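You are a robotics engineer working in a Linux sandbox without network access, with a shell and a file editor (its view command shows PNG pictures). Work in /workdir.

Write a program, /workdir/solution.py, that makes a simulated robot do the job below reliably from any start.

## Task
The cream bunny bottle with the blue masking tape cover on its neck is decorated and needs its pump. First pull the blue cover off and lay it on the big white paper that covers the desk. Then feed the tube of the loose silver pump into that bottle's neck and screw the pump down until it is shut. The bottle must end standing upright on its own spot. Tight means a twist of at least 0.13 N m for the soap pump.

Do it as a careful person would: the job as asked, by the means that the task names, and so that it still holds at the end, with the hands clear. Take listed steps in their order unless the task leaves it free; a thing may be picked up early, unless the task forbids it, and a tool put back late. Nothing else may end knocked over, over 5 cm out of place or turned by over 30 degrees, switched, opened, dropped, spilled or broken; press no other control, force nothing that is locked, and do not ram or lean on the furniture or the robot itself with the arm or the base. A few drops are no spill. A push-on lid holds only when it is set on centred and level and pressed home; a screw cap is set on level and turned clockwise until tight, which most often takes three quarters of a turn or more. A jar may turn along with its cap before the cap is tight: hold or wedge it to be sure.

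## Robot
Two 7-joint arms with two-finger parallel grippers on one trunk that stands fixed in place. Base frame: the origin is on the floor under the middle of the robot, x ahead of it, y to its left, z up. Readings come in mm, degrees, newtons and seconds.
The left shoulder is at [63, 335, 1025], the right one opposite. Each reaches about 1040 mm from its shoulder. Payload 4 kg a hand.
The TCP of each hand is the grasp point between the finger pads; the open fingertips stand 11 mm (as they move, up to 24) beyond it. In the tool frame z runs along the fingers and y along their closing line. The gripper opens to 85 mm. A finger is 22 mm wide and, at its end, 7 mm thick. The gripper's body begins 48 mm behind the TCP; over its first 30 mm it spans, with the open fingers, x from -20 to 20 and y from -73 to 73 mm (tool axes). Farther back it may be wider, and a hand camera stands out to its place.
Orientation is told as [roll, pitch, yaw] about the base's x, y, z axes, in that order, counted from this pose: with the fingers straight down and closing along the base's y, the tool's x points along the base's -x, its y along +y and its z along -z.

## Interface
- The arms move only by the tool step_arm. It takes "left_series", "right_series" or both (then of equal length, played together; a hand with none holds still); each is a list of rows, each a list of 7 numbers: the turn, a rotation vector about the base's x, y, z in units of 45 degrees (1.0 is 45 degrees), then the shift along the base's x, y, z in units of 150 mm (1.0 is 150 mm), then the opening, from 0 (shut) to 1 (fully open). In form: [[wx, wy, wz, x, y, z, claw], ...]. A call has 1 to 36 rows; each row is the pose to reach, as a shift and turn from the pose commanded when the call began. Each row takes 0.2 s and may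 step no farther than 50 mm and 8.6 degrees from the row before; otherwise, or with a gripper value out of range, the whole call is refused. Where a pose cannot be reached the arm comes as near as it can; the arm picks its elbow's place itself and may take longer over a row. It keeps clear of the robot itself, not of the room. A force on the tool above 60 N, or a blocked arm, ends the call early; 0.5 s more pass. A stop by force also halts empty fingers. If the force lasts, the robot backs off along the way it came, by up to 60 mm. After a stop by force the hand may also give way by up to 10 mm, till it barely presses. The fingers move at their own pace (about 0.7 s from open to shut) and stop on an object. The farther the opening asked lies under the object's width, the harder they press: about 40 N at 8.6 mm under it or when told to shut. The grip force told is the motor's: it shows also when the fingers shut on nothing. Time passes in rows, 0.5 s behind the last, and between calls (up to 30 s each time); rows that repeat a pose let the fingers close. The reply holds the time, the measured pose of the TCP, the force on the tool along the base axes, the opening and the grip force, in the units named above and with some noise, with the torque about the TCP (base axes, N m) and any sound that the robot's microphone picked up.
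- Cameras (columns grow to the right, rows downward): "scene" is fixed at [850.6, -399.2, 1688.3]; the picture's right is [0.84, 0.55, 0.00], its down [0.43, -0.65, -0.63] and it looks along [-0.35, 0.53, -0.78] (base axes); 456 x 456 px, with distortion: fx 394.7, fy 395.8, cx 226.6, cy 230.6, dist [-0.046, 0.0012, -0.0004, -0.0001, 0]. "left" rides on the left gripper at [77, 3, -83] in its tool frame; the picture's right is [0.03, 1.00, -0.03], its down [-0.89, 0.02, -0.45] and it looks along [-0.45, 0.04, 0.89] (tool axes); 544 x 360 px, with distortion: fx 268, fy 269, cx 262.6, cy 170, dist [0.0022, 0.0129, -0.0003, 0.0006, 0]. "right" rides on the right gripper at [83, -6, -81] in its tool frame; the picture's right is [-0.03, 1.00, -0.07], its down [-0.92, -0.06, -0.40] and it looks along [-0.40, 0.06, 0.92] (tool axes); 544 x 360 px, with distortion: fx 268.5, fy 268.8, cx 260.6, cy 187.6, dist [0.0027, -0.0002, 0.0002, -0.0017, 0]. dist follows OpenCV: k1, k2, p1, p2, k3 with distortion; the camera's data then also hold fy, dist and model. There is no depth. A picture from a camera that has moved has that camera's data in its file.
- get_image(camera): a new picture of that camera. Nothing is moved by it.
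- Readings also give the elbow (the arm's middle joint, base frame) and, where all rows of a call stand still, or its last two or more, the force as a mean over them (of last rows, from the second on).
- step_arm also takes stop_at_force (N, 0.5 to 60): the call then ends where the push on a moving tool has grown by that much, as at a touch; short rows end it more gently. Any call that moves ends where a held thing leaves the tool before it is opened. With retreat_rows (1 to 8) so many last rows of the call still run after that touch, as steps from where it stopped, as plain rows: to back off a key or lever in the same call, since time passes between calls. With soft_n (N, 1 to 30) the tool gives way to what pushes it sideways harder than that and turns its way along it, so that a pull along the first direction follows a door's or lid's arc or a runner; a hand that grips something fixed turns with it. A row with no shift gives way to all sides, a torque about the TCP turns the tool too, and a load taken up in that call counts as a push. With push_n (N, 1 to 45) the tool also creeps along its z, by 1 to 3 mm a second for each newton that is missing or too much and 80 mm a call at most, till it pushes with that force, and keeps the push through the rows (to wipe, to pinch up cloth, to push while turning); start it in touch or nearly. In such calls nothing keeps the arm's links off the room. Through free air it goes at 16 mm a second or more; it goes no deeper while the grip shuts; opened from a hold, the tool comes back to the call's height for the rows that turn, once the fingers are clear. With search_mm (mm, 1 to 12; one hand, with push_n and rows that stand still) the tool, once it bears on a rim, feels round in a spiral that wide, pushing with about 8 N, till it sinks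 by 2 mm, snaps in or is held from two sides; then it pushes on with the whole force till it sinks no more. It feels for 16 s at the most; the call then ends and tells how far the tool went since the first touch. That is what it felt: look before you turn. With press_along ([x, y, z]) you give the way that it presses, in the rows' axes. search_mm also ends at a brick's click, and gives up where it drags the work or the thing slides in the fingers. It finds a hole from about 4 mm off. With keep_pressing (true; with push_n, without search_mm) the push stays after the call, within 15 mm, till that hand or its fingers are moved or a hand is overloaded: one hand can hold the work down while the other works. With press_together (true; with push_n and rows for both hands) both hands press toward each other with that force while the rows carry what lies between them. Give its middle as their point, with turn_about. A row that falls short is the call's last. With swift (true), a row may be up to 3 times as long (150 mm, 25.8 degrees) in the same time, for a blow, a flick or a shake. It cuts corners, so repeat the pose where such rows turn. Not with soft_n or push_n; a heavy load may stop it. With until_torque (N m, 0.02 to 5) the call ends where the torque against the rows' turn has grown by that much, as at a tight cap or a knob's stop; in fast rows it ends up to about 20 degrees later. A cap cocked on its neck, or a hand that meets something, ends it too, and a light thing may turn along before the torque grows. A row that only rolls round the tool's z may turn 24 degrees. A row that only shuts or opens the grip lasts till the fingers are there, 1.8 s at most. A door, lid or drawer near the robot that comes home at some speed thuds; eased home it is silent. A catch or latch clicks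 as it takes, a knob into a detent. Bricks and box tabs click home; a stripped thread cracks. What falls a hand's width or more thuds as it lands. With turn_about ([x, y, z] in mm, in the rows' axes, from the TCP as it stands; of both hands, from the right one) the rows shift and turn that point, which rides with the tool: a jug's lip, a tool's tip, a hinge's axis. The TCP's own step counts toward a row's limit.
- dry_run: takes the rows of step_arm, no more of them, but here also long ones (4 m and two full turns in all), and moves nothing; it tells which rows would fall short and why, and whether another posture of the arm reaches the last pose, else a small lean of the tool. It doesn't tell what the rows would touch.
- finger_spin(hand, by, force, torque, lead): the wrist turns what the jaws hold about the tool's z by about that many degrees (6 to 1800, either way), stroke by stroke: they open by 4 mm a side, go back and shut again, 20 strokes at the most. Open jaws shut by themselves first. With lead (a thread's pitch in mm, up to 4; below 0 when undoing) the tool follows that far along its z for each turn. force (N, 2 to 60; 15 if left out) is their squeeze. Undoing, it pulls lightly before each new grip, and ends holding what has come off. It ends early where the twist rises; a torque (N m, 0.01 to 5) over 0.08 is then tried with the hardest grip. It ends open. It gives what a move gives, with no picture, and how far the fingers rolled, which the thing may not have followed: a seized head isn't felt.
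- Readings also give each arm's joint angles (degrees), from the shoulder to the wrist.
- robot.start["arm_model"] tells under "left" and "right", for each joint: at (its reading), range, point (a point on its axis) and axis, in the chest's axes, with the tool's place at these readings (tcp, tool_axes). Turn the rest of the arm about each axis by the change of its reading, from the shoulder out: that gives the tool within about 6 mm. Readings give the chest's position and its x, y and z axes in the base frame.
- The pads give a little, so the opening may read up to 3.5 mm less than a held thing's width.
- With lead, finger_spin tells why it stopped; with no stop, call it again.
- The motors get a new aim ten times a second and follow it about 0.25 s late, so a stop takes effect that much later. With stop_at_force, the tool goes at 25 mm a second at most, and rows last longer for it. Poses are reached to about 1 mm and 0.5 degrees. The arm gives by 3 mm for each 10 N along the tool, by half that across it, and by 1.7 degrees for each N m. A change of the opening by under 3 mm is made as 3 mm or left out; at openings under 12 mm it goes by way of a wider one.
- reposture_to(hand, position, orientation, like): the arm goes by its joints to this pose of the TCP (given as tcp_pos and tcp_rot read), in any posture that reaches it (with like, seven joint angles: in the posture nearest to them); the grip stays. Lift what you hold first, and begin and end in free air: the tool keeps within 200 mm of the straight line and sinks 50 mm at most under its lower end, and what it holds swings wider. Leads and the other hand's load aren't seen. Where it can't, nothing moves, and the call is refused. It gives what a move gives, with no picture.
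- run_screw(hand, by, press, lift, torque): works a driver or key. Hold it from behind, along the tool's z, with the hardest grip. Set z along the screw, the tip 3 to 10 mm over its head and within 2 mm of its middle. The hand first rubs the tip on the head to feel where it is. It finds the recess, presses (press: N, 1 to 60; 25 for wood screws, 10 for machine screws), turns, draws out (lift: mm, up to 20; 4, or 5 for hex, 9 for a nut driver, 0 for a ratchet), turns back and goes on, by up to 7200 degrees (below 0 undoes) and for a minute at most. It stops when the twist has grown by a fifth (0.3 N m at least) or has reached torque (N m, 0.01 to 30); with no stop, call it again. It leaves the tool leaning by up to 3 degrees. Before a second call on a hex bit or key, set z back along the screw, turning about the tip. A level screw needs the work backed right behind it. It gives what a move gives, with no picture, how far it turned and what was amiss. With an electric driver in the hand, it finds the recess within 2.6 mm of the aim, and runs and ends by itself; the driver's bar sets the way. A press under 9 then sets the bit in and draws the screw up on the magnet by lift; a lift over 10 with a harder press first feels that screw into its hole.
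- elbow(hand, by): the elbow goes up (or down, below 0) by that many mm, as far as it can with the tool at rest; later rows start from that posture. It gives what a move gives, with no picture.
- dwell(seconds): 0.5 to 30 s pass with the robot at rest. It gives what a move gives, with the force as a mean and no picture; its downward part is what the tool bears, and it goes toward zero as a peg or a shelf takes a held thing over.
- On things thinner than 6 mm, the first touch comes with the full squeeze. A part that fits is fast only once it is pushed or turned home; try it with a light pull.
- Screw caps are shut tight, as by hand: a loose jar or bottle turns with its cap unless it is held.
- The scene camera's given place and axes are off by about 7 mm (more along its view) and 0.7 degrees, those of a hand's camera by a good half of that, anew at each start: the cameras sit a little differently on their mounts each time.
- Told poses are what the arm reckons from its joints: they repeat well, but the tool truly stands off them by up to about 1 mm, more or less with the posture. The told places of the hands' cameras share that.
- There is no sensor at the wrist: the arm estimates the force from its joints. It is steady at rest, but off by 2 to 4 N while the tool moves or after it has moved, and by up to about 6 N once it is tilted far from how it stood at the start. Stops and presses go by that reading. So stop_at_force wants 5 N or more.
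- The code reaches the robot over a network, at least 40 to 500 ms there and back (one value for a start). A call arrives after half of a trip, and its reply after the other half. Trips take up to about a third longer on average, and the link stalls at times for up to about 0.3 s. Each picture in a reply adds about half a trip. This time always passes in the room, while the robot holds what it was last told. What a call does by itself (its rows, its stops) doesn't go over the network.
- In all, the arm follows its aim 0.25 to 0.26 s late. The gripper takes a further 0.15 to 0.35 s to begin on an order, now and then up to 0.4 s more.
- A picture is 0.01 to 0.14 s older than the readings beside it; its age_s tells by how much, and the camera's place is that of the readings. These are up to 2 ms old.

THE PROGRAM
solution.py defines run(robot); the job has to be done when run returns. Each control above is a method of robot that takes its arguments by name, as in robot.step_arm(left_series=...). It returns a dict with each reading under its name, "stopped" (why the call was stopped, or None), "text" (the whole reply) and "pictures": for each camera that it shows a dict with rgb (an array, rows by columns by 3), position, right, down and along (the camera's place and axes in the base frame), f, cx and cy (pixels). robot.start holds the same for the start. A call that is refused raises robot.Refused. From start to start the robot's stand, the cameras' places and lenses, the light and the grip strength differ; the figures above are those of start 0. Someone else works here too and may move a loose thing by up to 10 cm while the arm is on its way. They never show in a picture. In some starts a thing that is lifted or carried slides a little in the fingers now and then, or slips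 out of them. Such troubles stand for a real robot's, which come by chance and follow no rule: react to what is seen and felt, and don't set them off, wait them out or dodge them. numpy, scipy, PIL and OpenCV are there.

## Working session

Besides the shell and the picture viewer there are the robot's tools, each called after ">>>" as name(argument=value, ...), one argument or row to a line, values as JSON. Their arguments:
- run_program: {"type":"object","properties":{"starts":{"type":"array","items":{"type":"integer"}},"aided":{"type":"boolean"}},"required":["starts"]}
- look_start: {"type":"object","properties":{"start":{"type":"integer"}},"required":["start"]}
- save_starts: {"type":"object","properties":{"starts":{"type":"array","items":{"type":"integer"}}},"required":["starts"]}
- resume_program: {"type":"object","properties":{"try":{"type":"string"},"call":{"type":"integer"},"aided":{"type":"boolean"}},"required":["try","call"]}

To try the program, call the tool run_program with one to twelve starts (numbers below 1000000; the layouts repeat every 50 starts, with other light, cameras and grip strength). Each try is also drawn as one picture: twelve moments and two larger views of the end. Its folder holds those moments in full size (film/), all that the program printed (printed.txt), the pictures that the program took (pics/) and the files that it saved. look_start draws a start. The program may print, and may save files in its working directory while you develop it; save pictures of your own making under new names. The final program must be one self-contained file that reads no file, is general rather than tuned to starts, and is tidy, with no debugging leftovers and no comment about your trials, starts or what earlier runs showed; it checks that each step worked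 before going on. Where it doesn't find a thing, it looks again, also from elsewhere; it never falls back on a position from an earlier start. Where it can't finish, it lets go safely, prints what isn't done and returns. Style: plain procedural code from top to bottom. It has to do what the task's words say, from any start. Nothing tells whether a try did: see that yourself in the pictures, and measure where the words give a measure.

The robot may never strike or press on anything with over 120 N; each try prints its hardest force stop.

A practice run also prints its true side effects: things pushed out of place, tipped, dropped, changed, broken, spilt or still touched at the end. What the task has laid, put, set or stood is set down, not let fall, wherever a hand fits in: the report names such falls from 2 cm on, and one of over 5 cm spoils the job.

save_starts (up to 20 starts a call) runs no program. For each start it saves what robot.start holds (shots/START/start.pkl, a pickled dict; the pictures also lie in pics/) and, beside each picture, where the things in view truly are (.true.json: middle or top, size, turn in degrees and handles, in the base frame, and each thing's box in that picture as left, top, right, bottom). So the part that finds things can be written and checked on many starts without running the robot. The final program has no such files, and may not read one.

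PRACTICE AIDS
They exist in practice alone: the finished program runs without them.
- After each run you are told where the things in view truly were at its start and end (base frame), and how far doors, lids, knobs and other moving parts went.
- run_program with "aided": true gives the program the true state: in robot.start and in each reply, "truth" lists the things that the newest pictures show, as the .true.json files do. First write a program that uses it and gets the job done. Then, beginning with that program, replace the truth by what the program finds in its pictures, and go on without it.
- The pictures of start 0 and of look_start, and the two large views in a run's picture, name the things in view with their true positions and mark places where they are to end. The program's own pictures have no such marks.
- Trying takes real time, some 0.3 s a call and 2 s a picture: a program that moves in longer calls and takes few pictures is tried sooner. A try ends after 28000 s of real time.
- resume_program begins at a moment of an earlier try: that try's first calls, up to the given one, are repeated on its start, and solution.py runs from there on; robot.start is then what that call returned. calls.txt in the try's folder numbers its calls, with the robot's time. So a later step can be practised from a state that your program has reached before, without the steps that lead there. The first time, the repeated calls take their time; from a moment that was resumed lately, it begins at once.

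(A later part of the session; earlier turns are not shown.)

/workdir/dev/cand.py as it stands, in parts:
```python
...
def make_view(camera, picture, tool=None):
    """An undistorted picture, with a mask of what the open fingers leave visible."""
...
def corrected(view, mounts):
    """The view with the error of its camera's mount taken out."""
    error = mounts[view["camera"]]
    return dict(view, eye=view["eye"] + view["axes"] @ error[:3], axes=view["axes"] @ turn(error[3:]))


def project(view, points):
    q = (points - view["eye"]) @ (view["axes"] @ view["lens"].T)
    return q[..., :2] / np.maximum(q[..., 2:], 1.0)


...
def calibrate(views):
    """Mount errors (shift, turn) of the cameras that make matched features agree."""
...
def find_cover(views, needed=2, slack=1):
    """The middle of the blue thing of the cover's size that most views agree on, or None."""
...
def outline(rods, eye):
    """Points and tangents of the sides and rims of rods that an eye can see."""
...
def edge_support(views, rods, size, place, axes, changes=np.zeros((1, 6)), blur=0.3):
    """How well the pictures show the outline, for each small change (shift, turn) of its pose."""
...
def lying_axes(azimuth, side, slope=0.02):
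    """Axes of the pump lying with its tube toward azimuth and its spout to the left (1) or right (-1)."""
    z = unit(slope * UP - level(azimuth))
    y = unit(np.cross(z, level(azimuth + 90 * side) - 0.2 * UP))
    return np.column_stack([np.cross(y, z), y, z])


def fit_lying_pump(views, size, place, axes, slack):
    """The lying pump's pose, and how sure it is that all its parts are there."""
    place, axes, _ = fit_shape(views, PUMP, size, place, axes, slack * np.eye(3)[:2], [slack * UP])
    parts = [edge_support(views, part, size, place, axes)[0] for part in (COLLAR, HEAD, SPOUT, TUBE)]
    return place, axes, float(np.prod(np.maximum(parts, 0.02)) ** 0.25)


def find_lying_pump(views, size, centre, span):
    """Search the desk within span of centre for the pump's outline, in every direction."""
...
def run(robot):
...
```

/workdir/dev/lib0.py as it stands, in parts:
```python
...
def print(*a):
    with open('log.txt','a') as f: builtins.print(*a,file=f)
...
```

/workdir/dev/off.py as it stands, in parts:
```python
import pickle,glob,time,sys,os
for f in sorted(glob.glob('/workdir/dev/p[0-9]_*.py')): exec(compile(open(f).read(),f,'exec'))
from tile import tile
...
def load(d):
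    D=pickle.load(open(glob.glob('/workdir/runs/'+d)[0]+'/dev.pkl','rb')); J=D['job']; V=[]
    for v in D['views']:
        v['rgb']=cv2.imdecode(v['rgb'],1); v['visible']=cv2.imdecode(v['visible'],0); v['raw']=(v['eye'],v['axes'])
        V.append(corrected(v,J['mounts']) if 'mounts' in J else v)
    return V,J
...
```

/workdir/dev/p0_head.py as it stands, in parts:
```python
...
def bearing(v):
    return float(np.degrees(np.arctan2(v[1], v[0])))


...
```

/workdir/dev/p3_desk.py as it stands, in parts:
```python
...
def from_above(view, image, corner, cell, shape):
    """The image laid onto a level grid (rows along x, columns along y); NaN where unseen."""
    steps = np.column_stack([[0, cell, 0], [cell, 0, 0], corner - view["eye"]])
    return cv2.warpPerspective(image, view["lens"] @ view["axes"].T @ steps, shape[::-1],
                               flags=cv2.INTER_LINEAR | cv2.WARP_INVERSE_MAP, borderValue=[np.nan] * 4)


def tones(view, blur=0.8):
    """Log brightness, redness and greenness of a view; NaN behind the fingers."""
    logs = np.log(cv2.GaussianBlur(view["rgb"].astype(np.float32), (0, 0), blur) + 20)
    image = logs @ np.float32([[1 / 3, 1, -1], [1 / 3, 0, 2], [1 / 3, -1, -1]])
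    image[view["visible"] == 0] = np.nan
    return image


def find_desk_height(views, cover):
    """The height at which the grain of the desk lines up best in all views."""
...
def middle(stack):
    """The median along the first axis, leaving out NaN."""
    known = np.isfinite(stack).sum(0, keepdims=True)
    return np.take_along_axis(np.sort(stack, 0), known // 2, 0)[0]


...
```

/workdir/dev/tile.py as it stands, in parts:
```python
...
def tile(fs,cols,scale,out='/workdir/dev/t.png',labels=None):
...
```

>>> run_program(
  starts=[165,166,167,168,169,170,171,172,173,174,175,176],
)

```text
start 165: the program ran to its end; ended at 481 s after 246 calls; force stops 0; side effects: none; picture: runs/049_start165/film.png
truly, at the start (base frame, mm): soap dispenser bottle middle [841.0, -22.0, 899.0], turned -94.0 degrees; kitchen roll middle [522.0, -363.0, 941.0], turned -152.0 degrees
truly, at the end (base frame, mm): soap dispenser bottle middle [841.0, -22.0, 899.0], turned -94.0 degrees; kitchen roll middle [522.0, -363.0, 941.0], turned -152.0 degrees; soap pump plunger middle [847.0, -30.0, 1012.0], slid to -0.0 (shut 0.0, open 13.0); soap pump middle [841.0, -22.0, 914.0], turned 40.0 degrees
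truly, parts that move: soap pump plunger slides from 0 (shut) to 13 (open) mm: -0 at the start, -0 to -0 on the way, -0 at the end
The pump is shut after 361 degrees, with 0.87 N m.
Done.

start 166: the program ran to its end; ended at 492 s after 248 calls; force stops 0; side effects: none; picture: runs/049_start166/film.png
truly, at the start (base frame, mm): soap dispenser bottle middle [838.0, 160.0, 779.0], turned -87.0 degrees; glitter jar lid middle [589.0, 104.0, 819.0], turned -104.0 degrees; wood stain jar lid middle [756.0, -182.0, 815.0], turned 19.0 degrees; glitter jar middle [589.0, 104.0, 766.0], turned -104.0 degrees; wood stain jar middle [756.0, -182.0, 764.0], turned 19.0 degrees; soap pump plunger middle [696.0, -24.0, 723.0], slid to -0.0 (shut 0.0, open 11.0); soap pump middle [781.0, -17.0, 723.0], turned -84.0 degrees; flat paintbrush middle [726.0, 312.0, 713.0], turned 49.0 degrees
truly, at the end (base frame, mm): soap dispenser bottle middle [838.0, 163.0, 779.0], turned -88.0 degrees; glitter jar lid middle [589.0, 104.0, 819.0], turned -104.0 degrees; wood stain jar lid middle [756.0, -182.0, 815.0], turned 19.0 degrees; soap pump plunger middle [846.0, 160.0, 877.0], slid to -0.0 (shut 0.0, open 11.0); glitter jar middle [589.0, 104.0, 766.0], turned -104.0 degrees; soap pump middle [838.0, 163.0, 792.0], turned 70.0 degrees; wood stain jar middle [756.0, -182.0, 764.0], turned 19.0 degrees; kitchen roll middle [892.0, 349.0, 816.0], turned 100.0 degrees
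truly, parts that move: soap pump plunger slides from 0 (shut) to 11 (open) mm: -0 at the start, -0 to -0 on the way, -0 at the end; ink pad lid turns from 0 (shut) to 180 (open) degrees: 180 at the start, 180 to 180 on the way, 180 at the end
The pump is shut after 360 degrees, with 0.69 N m.
Done.

start 167: the program ran to its end; ended at 545 s after 229 calls; force stops 0; side effects: none; picture: runs/049_start167/film.png
truly, at the start (base frame, mm): soap dispenser bottle middle [779.0, 181.0, 872.0], turned -85.0 degrees; flat paintbrush middle [686.0, 329.0, 797.0], turned -61.0 degrees; masking tape cover middle [779.0, 181.0, 944.0], turned -85.0 degrees; soap pump plunger middle [625.0, -36.0, 808.0], slid to -0.0 (shut 0.0, open 13.0); wood stain jar lid middle [843.0, 377.0, 909.0], turned -76.0 degrees
truly, at the end (base frame, mm): soap dispenser bottle middle [779.0, 181.0, 872.0], turned -86.0 degrees; soap pump plunger middle [788.0, 177.0, 982.0], slid to -0.0 (shut 0.0, open 13.0); soap pump middle [779.0, 181.0, 886.0], turned 66.0 degrees
truly, parts that move: soap pump plunger slides from 0 (shut) to 13 (open) mm: -0 at the start, -0 to -0 on the way, -0 at the end; ink pad lid turns from 0 (shut) to 180 (open) degrees: 180 at the start, 180 to 180 on the way, 180 at the end
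The pump is shut after 361 degrees, with 1.39 N m.
Done.

start 168: the program ran to its end; ended at 518 s after 260 calls; force stops 0; side effects: none; picture: runs/049_start168/film.png
truly, at the start (base frame, mm): soap dispenser bottle middle [817.0, 77.0, 878.0], turned -93.0 degrees; kitchen roll middle [591.0, -307.0, 919.0], turned -27.0 degrees
truly, at the end (base frame, mm): soap dispenser bottle middle [814.0, 80.0, 878.0], turned -93.0 degrees; kitchen roll middle [591.0, -307.0, 919.0], turned -27.0 degrees; soap pump plunger middle [816.0, 70.0, 988.0], slid to -0.0 (shut 0.0, open 13.0); soap pump middle [814.0, 80.0, 892.0], turned 8.0 degrees
truly, parts that move: soap pump plunger slides from 0 (shut) to 13 (open) mm: -0 at the start, -0 to -0 on the way, -0 at the end
The pump is shut after 361 degrees, with 0.82 N m.
Done.

start 169: the program ran to its end; ended at 533 s after 239 calls; force stops 0; side effects: none; picture: runs/049_start169/film.png
truly, at the start (base frame, mm): soap dispenser bottle middle [817.0, 3.0, 890.0], turned -92.0 degrees; wood stain jar lid middle [605.0, 28.0, 932.0], turned -152.0 degrees; wood stain jar middle [605.0, 28.0, 873.0], turned -152.0 degrees; soap pump plunger middle [636.0, -195.0, 826.0], slid to -0.0 (shut 0.0, open 13.0); masking tape cover middle [817.0, 3.0, 963.0], turned -92.0 degrees; soap pump middle [733.0, -199.0, 827.0], turned -92.0 degrees
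truly, at the end (base frame, mm): soap dispenser bottle middle [815.0, -1.0, 890.0], turned -92.0 degrees; wood stain jar lid middle [605.0, 28.0, 932.0], turned -152.0 degrees; soap pump plunger middle [824.0, -3.0, 1002.0], slid to -0.0 (shut 0.0, open 13.0); wood stain jar middle [605.0, 28.0, 873.0], turned -152.0 degrees; soap pump middle [815.0, -1.0, 905.0], turned 82.0 degrees
truly, parts that move: soap pump plunger slides from 0 (shut) to 13 (open) mm: -0 at the start, -0 to -0 on the way, -0 at the end
The pump is shut after 362 degrees, with 1.49 N m.
Done.

start 170: the program ran to its end; ended at 474 s after 236 calls; force stops 0; side effects: none; picture: runs/049_start170/film.png
truly, at the start (base frame, mm): soap dispenser bottle middle [776.0, 60.0, 801.0], turned -94.0 degrees; soap pump plunger middle [607.0, -115.0, 742.0], slid to -0.0 (shut 0.0, open 12.0); soap pump middle [695.0, -121.0, 743.0], turned -93.0 degrees; masking tape cover middle [776.0, 60.0, 866.0], turned -94.0 degrees; kitchen roll middle [884.0, -211.0, 839.0], turned -13.0 degrees
truly, at the end (base frame, mm): soap dispenser bottle middle [775.0, 60.0, 801.0], turned -94.0 degrees; soap pump plunger middle [783.0, 58.0, 902.0], slid to -0.0 (shut 0.0, open 12.0); soap pump middle [775.0, 60.0, 814.0], turned 73.0 degrees
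truly, parts that move: soap pump plunger slides from 0 (shut) to 12 (open) mm: -0 at the start, -0 to -0 on the way, -0 at the end; ink pad lid turns from 0 (shut) to 180 (open) degrees: 180 at the start, 180 to 180 on the way, 180 at the end
The pump is shut after 361 degrees, with 0.93 N m.
Done.

start 171: the program ran to its end; ended at 549 s after 257 calls; force stops 0; side effects: none; picture: runs/049_start171/film.png
truly, at the start (base frame, mm): soap dispenser bottle middle [792.0, 2.0, 780.0], turned -97.0 degrees; masking tape cover middle [792.0, 2.0, 844.0], turned -97.0 degrees; soap pump plunger middle [618.0, -160.0, 723.0], slid to -0.0 (shut 0.0, open 11.0); flat paintbrush middle [775.0, 246.0, 713.0], turned 22.0 degrees; soap pump middle [703.0, -171.0, 724.0], turned -97.0 degrees
truly, at the end (base frame, mm): soap dispenser bottle middle [791.0, -1.0, 780.0], turned -98.0 degrees; soap pump plunger middle [800.0, -2.0, 879.0], slid to -0.0 (shut 0.0, open 11.0); soap pump middle [791.0, -1.0, 793.0], turned 80.0 degrees
truly, parts that move: soap pump plunger slides from 0 (shut) to 11 (open) mm: -0 at the start, -0 to -0 on the way, -0 at the end; ink pad lid turns from 0 (shut) to 180 (open) degrees: 180 at the start, 180 to 180 on the way, 180 at the end
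The pump is shut after 361 degrees, with 0.70 N m.
Done.

start 172: the program ran to its end; ended at 666 s after 292 calls; force stops 0; side effects: none; picture: runs/049_start172/film.png
truly, at the start (base frame, mm): soap dispenser bottle middle [790.0, 40.0, 800.0], turned -96.0 degrees; kitchen roll middle [528.0, -304.0, 838.0], turned 117.0 degrees; glitter jar lid middle [585.0, 48.0, 837.0], turned -69.0 degrees; soap pump plunger middle [614.0, -129.0, 742.0], slid to -0.0 (shut 0.0, open 12.0); soap pump middle [702.0, -138.0, 742.0], turned -95.0 degrees; glitter jar middle [585.0, 48.0, 784.0], turned -69.0 degrees; flat paintbrush middle [695.0, 233.0, 731.0], turned -23.0 degrees; masking tape cover middle [790.0, 40.0, 866.0], turned -96.0 degrees
truly, at the end (base frame, mm): soap dispenser bottle middle [789.0, 37.0, 800.0], turned -98.0 degrees; kitchen roll middle [528.0, -304.0, 838.0], turned 117.0 degrees; glitter jar lid middle [585.0, 48.0, 837.0], turned -69.0 degrees; soap pump plunger middle [796.0, 31.0, 901.0], slid to -0.0 (shut 0.0, open 12.0); glitter jar middle [585.0, 48.0, 784.0], turned -69.0 degrees; soap pump middle [789.0, 37.0, 813.0], turned 46.0 degrees
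truly, parts that move: soap pump plunger slides from 0 (shut) to 12 (open) mm: -0 at the start, -0 to -0 on the way, -0 at the end
The pump is shut after 360 degrees, with 1.03 N m.
Done.

start 173: the program ran to its end; ended at 470 s after 259 calls; force stops 0; side effects: none; picture: runs/049_start173/film.png
truly, at the start (base frame, mm): soap dispenser bottle middle [809.0, 8.0, 803.0], turned -94.0 degrees; glitter jar lid middle [635.0, -8.0, 851.0], turned 82.0 degrees; glitter jar middle [635.0, -8.0, 793.0], turned 82.0 degrees; soap pump plunger middle [639.0, -166.0, 745.0], slid to -0.0 (shut 0.0, open 12.0)
truly, at the end (base frame, mm): soap dispenser bottle middle [808.0, 7.0, 803.0], turned -96.0 degrees; glitter jar lid middle [635.0, -8.0, 851.0], turned 82.0 degrees; soap pump plunger middle [817.0, 6.0, 904.0], slid to -0.0 (shut 0.0, open 12.0); glitter jar middle [635.0, -8.0, 793.0], turned 82.0 degrees; soap pump middle [808.0, 7.0, 816.0], turned 85.0 degrees
truly, parts that move: soap pump plunger slides from 0 (shut) to 12 (open) mm: -0 at the start, -0 to -0 on the way, -0 at the end
The pump is shut after 361 degrees, with 0.90 N m.
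Done.

start 174: the program ran to its end; ended at 471 s after 208 calls; force stops 0; side effects: none; picture: runs/049_start174/film.png
truly, at the start (base frame, mm): soap dispenser bottle middle [838.0, -34.0, 767.0], turned -96.0 degrees; wood stain jar lid middle [560.0, -149.0, 812.0], turned -21.0 degrees; wood stain jar middle [560.0, -149.0, 756.0], turned -21.0 degrees; glitter jar lid middle [580.0, -10.0, 809.0], turned 139.0 degrees; soap pump plunger middle [669.0, -193.0, 711.0], slid to -0.0 (shut 0.0, open 11.0); glitter jar middle [580.0, -10.0, 755.0], turned 139.0 degrees; soap pump middle [754.0, -199.0, 711.0], turned -94.0 degrees; masking tape cover middle [838.0, -34.0, 830.0], turned -96.0 degrees
truly, at the end (base frame, mm): soap dispenser bottle middle [841.0, -32.0, 767.0], turned -95.0 degrees; wood stain jar lid middle [560.0, -149.0, 812.0], turned -21.0 degrees; glitter jar lid middle [580.0, -10.0, 809.0], turned 139.0 degrees; soap pump plunger middle [849.0, -34.0, 864.0], slid to -0.0 (shut 0.0, open 11.0); wood stain jar middle [560.0, -149.0, 756.0], turned -21.0 degrees; glitter jar middle [580.0, -10.0, 755.0], turned 139.0 degrees; soap pump middle [841.0, -32.0, 780.0], turned 78.0 degrees
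truly, parts that move: soap pump plunger slides from 0 (shut) to 11 (open) mm: -0 at the start, -0 to -0 on the way, -0 at the end
The pump is shut after 362 degrees, with 0.95 N m.
Done.

start 175: the program ran to its end; ended at 715 s after 262 calls; force stops 0; side effects: none; picture: runs/049_start175/film.png
truly, at the start (base frame, mm): soap dispenser bottle middle [839.0, 38.0, 800.0], turned -93.0 degrees; wood stain jar lid middle [668.0, 41.0, 833.0], turned 161.0 degrees; wood stain jar middle [668.0, 41.0, 782.0], turned 161.0 degrees; soap pump plunger middle [673.0, -140.0, 742.0], slid to -0.0 (shut 0.0, open 11.0); masking tape cover middle [839.0, 38.0, 865.0], turned -93.0 degrees; soap pump middle [760.0, -145.0, 742.0], turned -93.0 degrees; flat paintbrush middle [786.0, 273.0, 731.0], turned 4.0 degrees
truly, at the end (base frame, mm): soap dispenser bottle middle [839.0, 37.0, 800.0], turned -92.0 degrees; wood stain jar lid middle [668.0, 41.0, 833.0], turned 161.0 degrees; wood stain jar middle [668.0, 41.0, 782.0], turned 161.0 degrees; soap pump plunger middle [673.0, -140.0, 742.0], slid to -0.0 (shut 0.0, open 11.0); soap pump middle [760.0, -145.0, 742.0], turned -93.0 degrees
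truly, parts that move: soap pump plunger slides from 0 (shut) to 11 (open) mm: -0 at the start, -0 to -0 on the way, -0 at the end
Trying again, as the pump is not where it lay
Trying again, as the pump is not where it lay
Trying again, as the pump is not where it lay
Trying again, as the pump is not where it lay
Trying again, as the pump is not where it lay
Stopped, as the pump is not where it lay. Not done: feeding the pump into the neck; screwing the pump shut; leaving the bottle upright on its spot; the last check of the cover.

start 176: the program ran to its end; ended at 442 s after 214 calls; force stops 0; side effects: none; picture: runs/049_start176/film.png
truly, at the start (base frame, mm): soap dispenser bottle middle [757.0, 94.0, 856.0], turned -86.0 degrees; soap pump plunger middle [604.0, -116.0, 794.0], slid to -0.0 (shut 0.0, open 12.0); frog money bank middle [571.0, -313.0, 836.0], turned -135.0 degrees; soap pump middle [698.0, -108.0, 794.0], turned -85.0 degrees; masking tape cover middle [757.0, 94.0, 926.0], turned -86.0 degrees; glitter jar lid middle [826.0, -239.0, 898.0], turned -73.0 degrees
truly, at the end (base frame, mm): soap dispenser bottle middle [758.0, 96.0, 856.0], turned -87.0 degrees; soap pump plunger middle [767.0, 93.0, 964.0], slid to -0.0 (shut 0.0, open 12.0); soap pump middle [758.0, 96.0, 870.0], turned 75.0 degrees; frog money bank middle [571.0, -313.0, 836.0], turned -135.0 degrees
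truly, parts that move: soap pump plunger slides from 0 (shut) to 12 (open) mm: -0 at the start, -0 to -0 on the way, -0 at the end; ink pad lid turns from 0 (shut) to 180 (open) degrees: 180 at the start, 180 to 180 on the way, 180 at the end
The pump is shut after 361 degrees, with 1.18 N m.
Done.
```

```bash
cd /workdir; ls runs/049_start175/pics | grep png | tr '\n' ' '; cat dev/tile.py; cat dev/p1_cam.py
```

```text
000_left.png 000_right.png 000_scene.png 004_left.png 005_right.png 012_left.png 013_right.png 014_scene.png 016_left.png 018_right.png 023_left.png 027_right.png 032_left.png 038_right.png 042_left.png 046_right.png 050_left.png 054_right.png 056_left.png 059_right.png 063_right.png 065_right.png 068_right.png 070_right.png 072_right.png 074_right.png 078_right.png 109_right.png 121_right.png 124_right.png 126_right.png 134_right.png 142_right.png 146_right.png 150_right.png 154_right.png 157_right.png 159_right.png 160_scene.png 166_right.png 174_right.png 177_right.png 182_right.png 185_right.png 188_right.png 190_right.png 191_scene.png 197_right.png 205_right.png 208_right.png 212_right.png 216_right.png 219_right.png 221_right.png 222_scene.png 228_right.png 235_right.png 239_right.png 243_right.png 246_right.png 249_right.png 252_right.png 253_scene.png 259_right.png 266_right.png 269_right.png 274_right.png 277_right.png 280_right.png 282_right.png 283_scene.png 289_right.png import sys,cv2,numpy as np,os
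def tile(fs,cols,scale,out='/workdir/dev/t.png',labels=None):
    ims=[]
    for i,f in enumerate(fs):
        im=cv2.imread(f) if isinstance(f,str) else f
        im=cv2.resize(im,None,fx=scale,fy=scale,interpolation=cv2.INTER_CUBIC if scale>1 else cv2.INTER_AREA)
        lab=labels[i] if labels else ('/'.join(f.split('/')[-3::2]) if isinstance(f,str) else '')
        cv2.putText(im,lab,(3,14),0,0.45,(0,255,255),1); ims.append(im)
    H=max(i.shape[0] for i in ims);W=max(i.shape[1] for i in ims)
    rows=(len(ims)+cols-1)//cols
    o=np.zeros((rows*H,cols*W,3),np.uint8)
    for k,i in enumerate(ims): o[k//cols*H:k//cols*H+i.shape[0],k%cols*W:k%cols*W+i.shape[1]]=i
    cv2.imwrite(out,o)
if __name__=='__main__': tile(sys.argv[3:],int(sys.argv[1]),float(sys.argv[2]))


# ---------------------------------------------------------------- pictures

def make_view(camera, picture, tool=None):
    """An undistorted picture, with a mask of what the open fingers leave visible."""
    lens = np.array([[picture["f"], 0, picture["cx"]],
                     [0, picture.get("fy", picture["f"]), picture["cy"]], [0, 0, 1.0]])
    size = picture["rgb"].shape[1::-1]
    distortion = np.array(picture.get("dist", [0] * 5), float)
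    maps = cv2.initUndistortRectifyMap(lens, distortion, None, lens, size, cv2.CV_32FC1)
    rgb = cv2.remap(np.asarray(picture["rgb"], np.uint8), *maps, cv2.INTER_CUBIC,
                    borderMode=cv2.BORDER_REPLICATE)
    view = {"camera": camera, "rgb": rgb, "lens": lens,
            "eye": np.array(picture["position"], float),
            "axes": np.column_stack([picture[k] for k in ("right", "down", "along")]),
            "visible": np.ones(rgb.shape[:2], np.uint8)}
    if tool is not None:
        for side, box in itertools.product((-1, 1), (((-13, 13), (40, 58), (-30, 14)),
                                                     ((-22, 22), (30, 78), (-60, -22)),
                                                     ((-30, 30), (0, 78), (-70, -45)))):
            corners = np.array(list(itertools.product(*box))) * [1, side, 1]
            outline = project(view, corners @ tool[1].T + tool[0]).astype(np.int32)
            cv2.fillConvexPoly(view["visible"], cv2.convexHull(outline), 0)
    return view


def corrected(view, mounts):
    """The view with the error of its camera's mount taken out."""
    error = mounts[view["camera"]]
    return dict(view, eye=view["eye"] + view["axes"] @ error[:3], axes=view["axes"] @ turn(error[3:]))


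def project(view, points):
    q = (points - view["eye"]) @ (view["axes"] @ view["lens"].T)
    return q[..., :2] / np.maximum(q[..., 2:], 1.0)


def rays(view, pixels):
    pixels = np.asarray(pixels, float)
    q = np.concatenate([pixels, np.ones_like(pixels[..., :1])], -1)
    return unit(q @ (view["axes"] @ np.linalg.inv(view["lens"])).T)


def meeting_point(eyes, directions):
    across = np.eye(3) - directions[:, :, None] * directions[:, None, :]
    return np.linalg.lstsq(across.sum(0), np.einsum("nij,nj->i", across, eyes), rcond=None)[0]


def ray_gaps(a, b, pixels_a, pixels_b):
    """How far matched rays of two views miss each other, in pixels."""
    ra, rb, base = rays(a, pixels_a), rays(b, pixels_b), unit(b["eye"] - a["eye"])
    na, nb = np.cross(base, ra), np.cross(base, rb)
    return a["lens"][0, 0] * (na * rb).sum(1) / np.sqrt((na ** 2 + nb ** 2).sum(1) + 1e-6)


def calibrate(views):
    """Mount errors (shift, turn) of the cameras that make matched features agree."""
    sift = cv2.SIFT_create(1200, contrastThreshold=0.015, enable_precise_upscale=True)
    features = [sift.detectAndCompute(cv2.cvtColor(v["rgb"], cv2.COLOR_RGB2GRAY), v["visible"])
                for v in views]
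    pairs = []
    for i, j in itertools.combinations(range(len(views)), 2):
        (spots_i, looks_i), (spots_j, looks_j) = features[i], features[j]
        if min(len(spots_i), len(spots_j)) < 8 or np.linalg.norm(views[i]["eye"] - views[j]["eye"]) < 60:
            continue
        good = [m for m, other in cv2.BFMatcher().knnMatch(looks_i, looks_j, 2)
                if m.distance < 0.75 * other.distance and spots_i[m.queryIdx].size < 12]
        if len(good) >= 8:
            a = np.array([spots_i[m.queryIdx].pt for m in good])
            b = np.array([spots_j[m.trainIdx].pt for m in good])
            keep = np.abs(ray_gaps(views[i], views[j], a, b)) < 8
            pairs.append((i, j, a[keep], b[keep]))
    cameras = HANDS + ("scene",)
    spread = np.outer([1, 1, 2], [2.5, 2.5, 3.5, 0.3, 0.3, 0.3]).ravel()

    def misfit(x):
        mounts = dict(zip(cameras, (x * spread).reshape(3, 6)))
        moved = [corrected(v, mounts) for v in views]
        return np.concatenate([ray_gaps(moved[i], moved[j], a, b) for i, j, a, b in pairs] + [0.2 * x] * 8)

    x = np.zeros(18)
    for tolerance in (2.0, 0.5):
        x = least_squares(misfit, x, loss="cauchy", f_scale=tolerance, max_nfev=15).x
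    return dict(zip(cameras, (x * spread).reshape(3, 6)))
```

View /workdir/runs/049_start175/film.png

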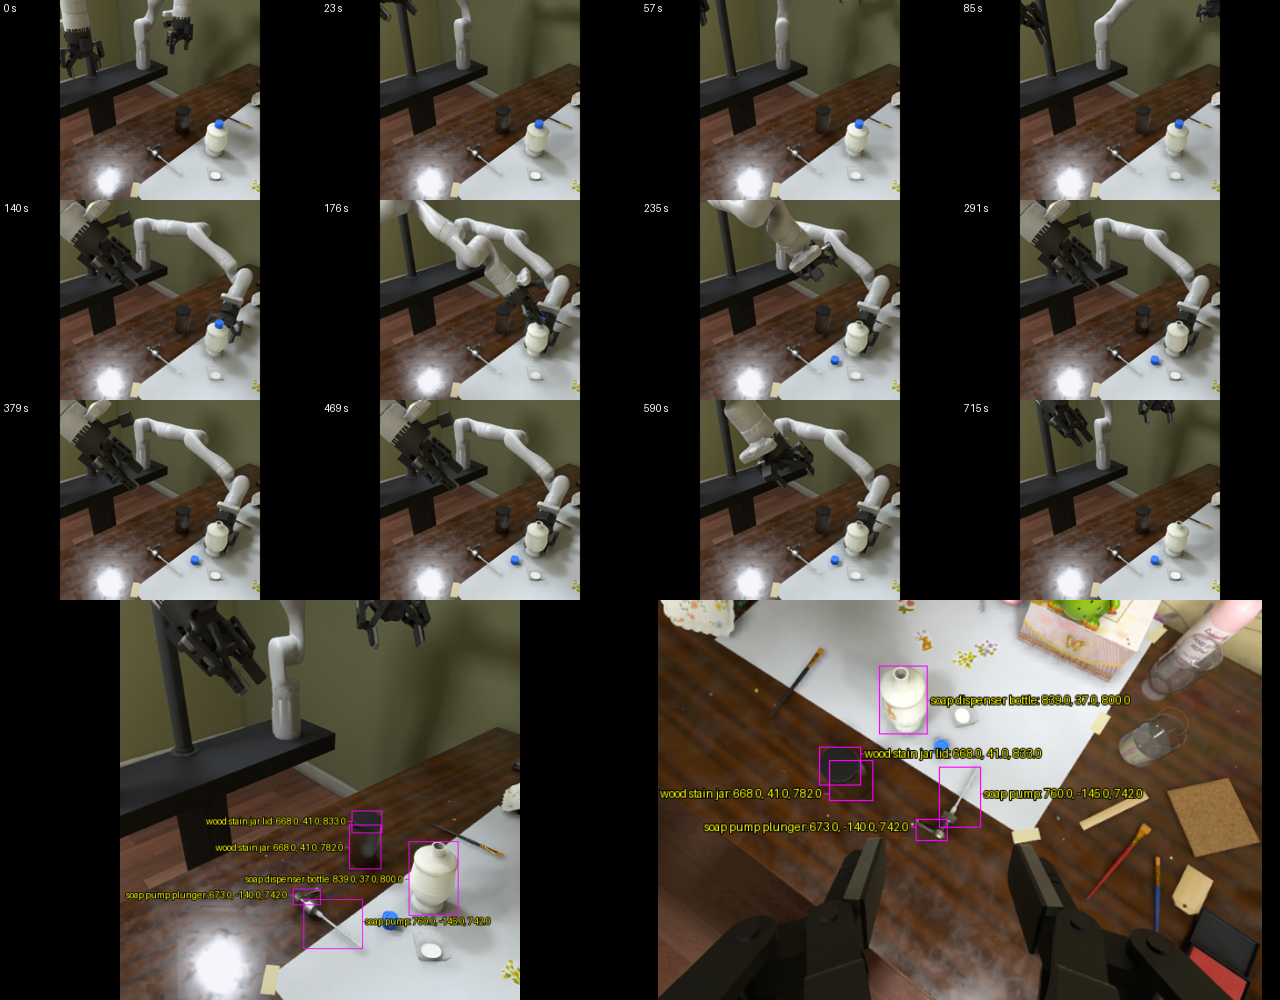

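```bash
cd /workdir/runs/049_start175/pics && python3 /workdir/dev/tile.py 2 1 134_right.png 166_right.png 197_right.png 289_right.png; cat 134_right.json; sed -n 1,40p /workdir/dev/p3_desk.py
```

```text
{"position": [752.7, -215.3, 936.0], "right": [-0.9992, -0.0372, -0.0125], "down": [-0.0318, 0.581, 0.8132], "along": [-0.023, 0.813, -0.5817], "f": 261.9, "cx": 255.7, "cy": 183.2, "fy": 262.5, "dist": [0.0293, -0.0006, -0.0002, 0.0001, 0], "model": "radial", "age_s": 0.044}# ---------------------------------------------------------------- the desk and what stands on it

def from_above(view, image, corner, cell, shape):
    """The image laid onto a level grid (rows along x, columns along y); NaN where unseen."""
    steps = np.column_stack([[0, cell, 0], [cell, 0, 0], corner - view["eye"]])
    return cv2.warpPerspective(image, view["lens"] @ view["axes"].T @ steps, shape[::-1],
                               flags=cv2.INTER_LINEAR | cv2.WARP_INVERSE_MAP, borderValue=[np.nan] * 4)


def tones(view, blur=0.8):
    """Log brightness, redness and greenness of a view; NaN behind the fingers."""
    logs = np.log(cv2.GaussianBlur(view["rgb"].astype(np.float32), (0, 0), blur) + 20)
    image = logs @ np.float32([[1 / 3, 1, -1], [1 / 3, 0, 2], [1 / 3, -1, -1]])
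    image[view["visible"] == 0] = np.nan
    return image


def find_desk_height(views, cover):
    """The height at which the grain of the desk lines up best in all views."""
    images = [tones(v)[..., 0].copy() for v in views]
    heights = cover[2] - np.arange(115.0, 175.0)
    scores = []
    for z in heights:
        total, own = 0, 0
        for view, image in zip(views, images):
            flat = from_above(view, image, np.array([cover[0] - 330, cover[1] - 450, z]), 2, (170, 380))
            slope = np.nan_to_num(np.dstack([cv2.Sobel(flat, -1, 1, 0), cv2.Sobel(flat, -1, 0, 1)]))
            slope /= np.sqrt((slope ** 2).sum(2, keepdims=True) + 0.01)
            total, own = total + slope, own + (slope ** 2).sum()
        scores.append((total ** 2).sum() - own)
    k = int(np.clip(np.argmax(scores), 1, len(scores) - 2))
    before, peak, after = scores[k - 1:k + 2]
    return heights[k] - np.clip((after - before) / (4 * peak - 2 * before - 2 * after), -1, 1)


def middle(stack):
    """The median along the first axis, leaving out NaN."""
    known = np.isfinite(stack).sum(0, keepdims=True)
    return np.take_along_axis(np.sort(stack, 0), known // 2, 0)[0]
```

View /workdir/dev/t.png

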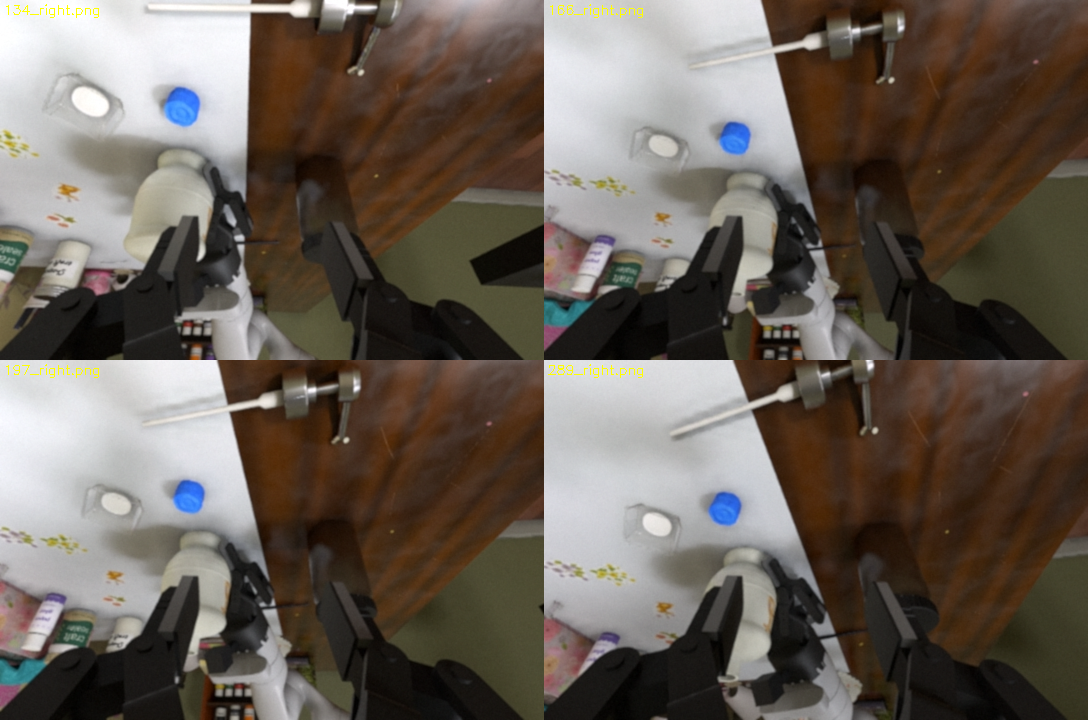

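```bash
cd /workdir && cat > dev/k19.py <<'E'
# survey views of any run (aided or not) from its pics/, cached
import sys,glob,json,os,pickle,importlib.util,warnings
import numpy as np, cv2
warnings.simplefilter('ignore'); np.set_printoptions(precision=2,suppress=True,linewidth=200)
src=''.join(l for f in sorted(glob.glob('/workdir/dev/p[0-9]_*.py')) for l in open(f) if not l.rstrip().endswith('#D'))
import types; S=types.ModuleType('S'); exec(src,S.__dict__)
def view(run,name):
    d='/workdir/runs/%s/pics/'%run; cam=name.split('_')[1]
    p=json.load(open(d+name+'.json')); p['rgb']=cv2.imread(d+name+'.png')[...,::-1]; tool=None
    ax=lambda p:np.column_stack([p[k] for k in ('right','down','along')])
    if cam!='scene':
        R=ax(p)@ax(json.load(open(d+'000_%s.json'%cam))).T@S.FINGERS_DOWN
        tool=np.array(p['position'])-R@[80,0,-82],R
    return S.make_view(cam,p,tool)
def names(run): return [os.path.basename(f)[:-4] for f in sorted(glob.glob('/workdir/runs/%s/pics/*.png'%run)) if '/000_' not in f]
def survey(run):
    N=names(run); k=[i for i,n in enumerate(N[:12]) if 'scene' in n][-1]
    V=[view(run,n) for n in N[:k+13]]; c='/workdir/dev/cache/sv_%s.pkl'%run
    if os.path.exists(c): job=pickle.load(open(c,'rb'))
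    else:
        job={'mounts':S.calibrate(V)}; W=[S.corrected(v,job['mounts']) for v in V]
        cover=S.find_cover(W,needed=3); job['foot']=np.r_[cover[:2],S.find_desk_height(W,cover)]; job['size']=(cover[2]-job['foot'][2])/139
        pickle.dump(job,open(c,'wb'))
    return job,[S.corrected(v,job['mounts']) for v in V]
def parts(V,s,c,A): return np.array([S.edge_support(V,p,s,c,A)[0] for p in (S.COLLAR,S.HEAD,S.SPOUT,S.TUBE)])
if __name__=='__main__':
    job,V=survey(sys.argv[1]); print(job)
    f=S.fit_lying_pump
    def g(*a):
        r=f(*a); print(a[2],round(S.bearing(-a[3][:,2])),'->',r[0],round(S.bearing(-r[1][:,2])),round(r[2],2),parts(V,job['size'],*r[:2])); return r
    S.fit_lying_pump=g
    S.find_lying_pump(V,job['size'],job['foot']-[80,80,0],320)
    for dz in (-6,-3,0,3,6): g(V,job['size'],np.array([709,-142,job['foot'][2]+15.3*job['size']+dz]),S.lying_axes(-3,1),2.5)
E
python3 dev/k19.py 049_start175; nproc
```

```text
{'mounts': {'left': array([ 1.99,  2.7 , -5.38,  0.37, -0.01,  0.03]), 'right': array([-3.  , -0.67, -5.25,  0.29, -0.21, -0.29]), 'scene': array([  8.35, -11.65,  -0.82,  -1.19,  -0.4 ,  -1.  ])}, 'foot': array([839.5 ,  37.81, 725.46]), 'size': np.float64(0.9991620148150183)}
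[ 755.5  -102.19  740.75] 90 -> [ 753.52 -103.41  740.75] 88 0.11 [-0.22 -0.03  0.48  0.86]
[ 755.5  -102.19  740.75] 90 -> [ 750.07 -103.64  740.75] 89 0.15 [-0.23  0.09  0.35  0.75]
[757.5  231.81 740.75] -90 -> [759.43 234.15 740.75] -91 0.12 [-0.18 -0.06  0.75  0.81]
[757.5  231.81 740.75] -90 -> [754.11 234.96 740.75] -90 0.12 [-0.17 -0.06  0.73  0.69]
[773.5  231.81 740.75] -100 -> [770.12 236.44 740.75] -99 0.14 [-0.01  0.05  0.61  0.65]
[773.5  231.81 740.75] -100 -> [769.38 236.67 740.75] -101 0.1 [-0.01 -0.01  0.52  0.57]
[ 741.5  -100.19  740.75] 80 -> [743.08 -99.01 740.75] 81 0.13 [-0.11  0.07  0.32  0.77]
[ 741.5  -100.19  740.75] 80 -> [741.79 -99.12 740.75] 83 0.14 [-0.1   0.12  0.28  0.66]
[ 709.   -142.    734.75] -3 -> [ 708.51 -144.41  734.75] -3 0.11 [0.   0.05 0.56 0.29]
[ 709.   -142.    737.75] -3 -> [ 708.2  -146.    737.75] 0 0.15 [0.06 0.05 0.62 0.31]
[ 709.   -142.    740.75] -3 -> [ 708.17 -145.84  740.75] 1 0.18 [0.09 0.06 0.66 0.34]
[ 709.   -142.    743.75] -3 -> [ 708.29 -145.34  743.75] 0 0.19 [0.1  0.06 0.66 0.35]
[ 709.   -142.    746.75] -3 -> [ 708.18 -143.78  746.75] 0 0.18 [0.07 0.07 0.64 0.3 ]
2
```

```bash
cd /workdir && cat > dev/k20.py <<'E'
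import sys; sys.path.insert(0,'/workdir/dev')
from k19 import *
from tile import tile
def draw(V,s,c,A):
    ims=[]
    rods=[(np.multiply(a,s),np.multiply(b,s),r*s) for a,b,r in S.PUMP]
    for v in V:
        m=S.project(v,c)
        if not(0<m[0]<v['rgb'].shape[1] and 0<m[1]<v['rgb'].shape[0]): continue
        k=3.5; M=np.array([[k,0,130-k*m[0]],[0,k,130-k*m[1]]])
        im=cv2.warpAffine(v['rgb'][...,::-1].copy(),M,(260,260),flags=cv2.INTER_CUBIC); im2=im.copy()
        p=S.outline(rods,(v['eye']-c)@A)[0]@A.T+c
        for q in S.project(v,p)[::2]: cv2.circle(im2,tuple(np.rint((q-m)*k+130).astype(int).tolist()),0,(0,255,0),-1)
        cv2.putText(im2,v['camera']+str(parts([v],s,c,A)),(2,12),0,.4,(0,255,255)); ims+=[im2]
    tile(ims,5,1)
if __name__=='__main__':
    job,V=survey('049_start175')
    c,A,_=S.fit_lying_pump(V,job['size'],np.array([709,-142,742.]),S.lying_axes(-3,1),2.5); draw(V,job['size'],c,A)
E
python3 dev/k20.py
```

```text
(no output)
```

View /workdir/dev/t.png

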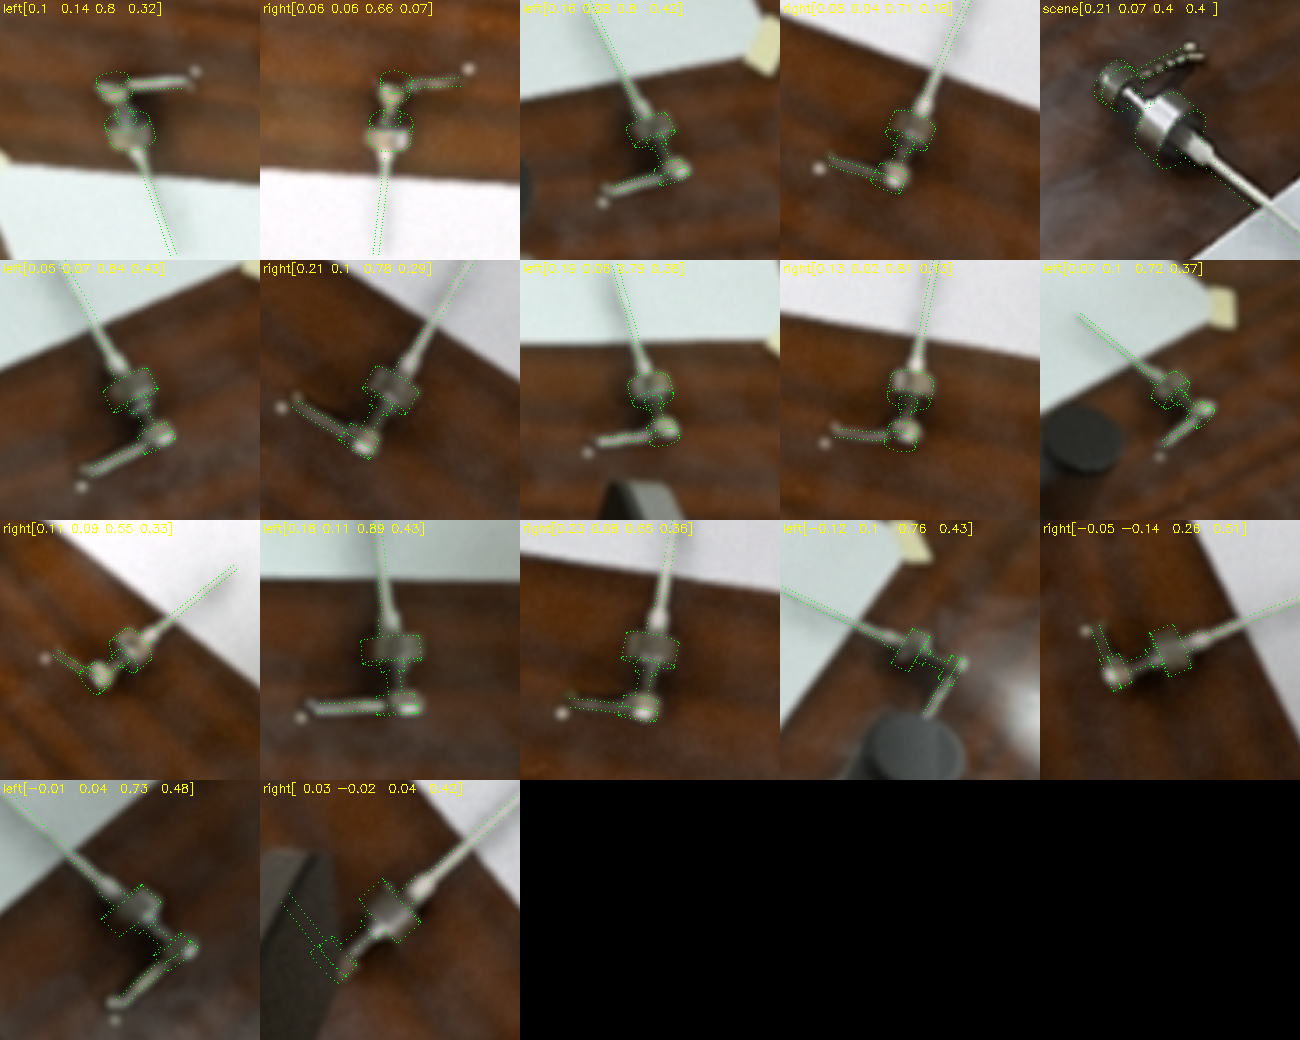

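```bash
cd /workdir; cat > dev/k21.py <<'E'
import sys; sys.path.insert(0,'/workdir/dev')
from k19 import *
cv2.setNumThreads(1)
RUNS=[os.path.basename(d) for p in ('026','031','034','037','038','039','049') for d in sorted(glob.glob('/workdir/runs/%s_*'%p))]
def one(run):
    job,V=survey(run); F=[]; f=S.fit_lying_pump
    def g(*a): F.append(f(*a)); return F[-1]
    S.fit_lying_pump=g; c,A,s=S.find_lying_pump(V,job['size'],job['foot']-[80,80,0],320); S.fit_lying_pump=f
    if run=='049_start175': c,A,s=f(V,job['size'],np.array([709,-142,741.]),S.lying_axes(-3,1),2.5)
    pickle.dump((c,A),open('/workdir/dev/cache/pump_%s.pkl'%run,'wb'))
    bad=[x[2] for x in F if np.linalg.norm(x[0]-c)>12 or x[1][:,2]@A[:,2]<.95]
    print(run[9:],round(s,2),parts(V,job['size'],c,A),round(max(bad+[0]),2),flush=True)
if __name__=='__main__':
    import multiprocessing as mp
    with mp.Pool(2) as p: p.map(one,RUNS,1)
E
OMP_NUM_THREADS=1 OPENBLAS_NUM_THREADS=1 python3 dev/k21.py > /tmp/k21.txt 2>&1; sort -k2 -n /tmp/k21.txt | head -25; wc -l /tmp/k21.txt
```

```text
Still running in the background as job /tmp/bash_jobs.1000/4a6ccf01e795 (pid 13876).
```

```bash
wc -l /tmp/k21.txt; sort -k2 -n /tmp/k21.txt | head -20
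```

```text
63 /tmp/k21.txt
102 0.21 [0.11 0.06 0.7  0.42] 0.17
114 0.21 [0.12 0.07 0.55 0.38] 0.15
116 0.21 [0.1  0.07 0.69 0.4 ] 0.13
104 0.22 [0.11 0.06 0.76 0.38] 0.14
144 0.23 [0.13 0.08 0.7  0.36] 0.18
89 0.23 [0.13 0.07 0.72 0.47] 0.17
112 0.24 [0.16 0.09 0.74 0.36] 0.14
118 0.24 [0.12 0.08 0.76 0.43] 0.15
136 0.24 [0.12 0.1  0.73 0.4 ] 0.17
108 0.25 [0.15 0.08 0.79 0.44] 0.14
111 0.25 [0.15 0.08 0.78 0.43] 0.16
120 0.25 [0.14 0.09 0.71 0.45] 0.16
135 0.25 [0.16 0.1  0.77 0.33] 0.15
147 0.25 [0.14 0.09 0.76 0.41] 0.14
95 0.25 [0.14 0.09 0.7  0.44] 0.14
122 0.26 [0.16 0.09 0.69 0.45] 0.15
123 0.26 [0.15 0.1  0.69 0.4 ] 0.18
126 0.26 [0.13 0.09 0.71 0.48] 0.12
134 0.26 [0.14 0.11 0.7  0.43] 0.17
153 0.26 [0.16 0.08 0.78 0.47] 0.14
```

```bash
cd /workdir && while [ ! -f /tmp/bash_jobs.1000/4a6ccf01e795/rc ]; do sleep 5; done; sort -k2 -n /tmp/k21.txt | head -6; cat > dev/k22.py <<'E'
import sys,time; sys.path.insert(0,'/workdir/dev')
from k21 import *
import itertools
from scipy import ndimage
def flat_of(views,size,centre,span):
    cell,count=2.0,int(span); corner=centre+[-span,-span,15.3*size]
    st=np.array([S.from_above(v,S.tones(v),corner,cell,(count,count)) for v in views])
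    return corner,np.nanmean(st,0)*np.float32([1,.6,.4]),S.middle(st)*np.float32([1,.6,.4]),np.isfinite(st[...,0]).sum(0)
def cached(run):
    c='/workdir/dev/cache/flat_%s.pkl'%run
    if not os.path.exists(c):
        job,V=survey(run); R=[v for v in V[-12:] if v['camera']=='right']+[v for v in V if v['camera']=='scene'][:1]
        pickle.dump((job,[flat_of(W,job['size'],job['foot']-[80,80,0],sp) for W,sp in ((V,320),(R,380))]),open(c,'wb'))
    return pickle.load(open(c,'rb'))
if __name__=='__main__':
    from tile import tile
    ims=[]
    for r in RUNS: cached(r)
    for r in ('049_start175','031_start102'):
        job,F=cached(r)
        for f in F:
            for im in f[1:3]:
                t=np.nan_to_num(im/np.float32([1,.6,.4]))@np.linalg.inv(np.float32([[1/3,1,-1],[1/3,0,2],[1/3,-1,-1]]))
                k=(len(t)-200)//2; ims.append(np.clip(np.exp(t)-20,0,255).astype(np.uint8)[k:k+200,k:k+200,::-1])
    tile(ims,4,1.5)
E
python3 dev/k22.py
```

```text
175 0.19 [0.09 0.06 0.66 0.34] 0.15
164 0.2 [0.09 0.09 0.55 0.33] 0.17
102 0.21 [0.11 0.06 0.7  0.42] 0.17
114 0.21 [0.12 0.07 0.55 0.38] 0.15
116 0.21 [0.1  0.07 0.69 0.4 ] 0.13
104 0.22 [0.11 0.06 0.76 0.38] 0.14
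```

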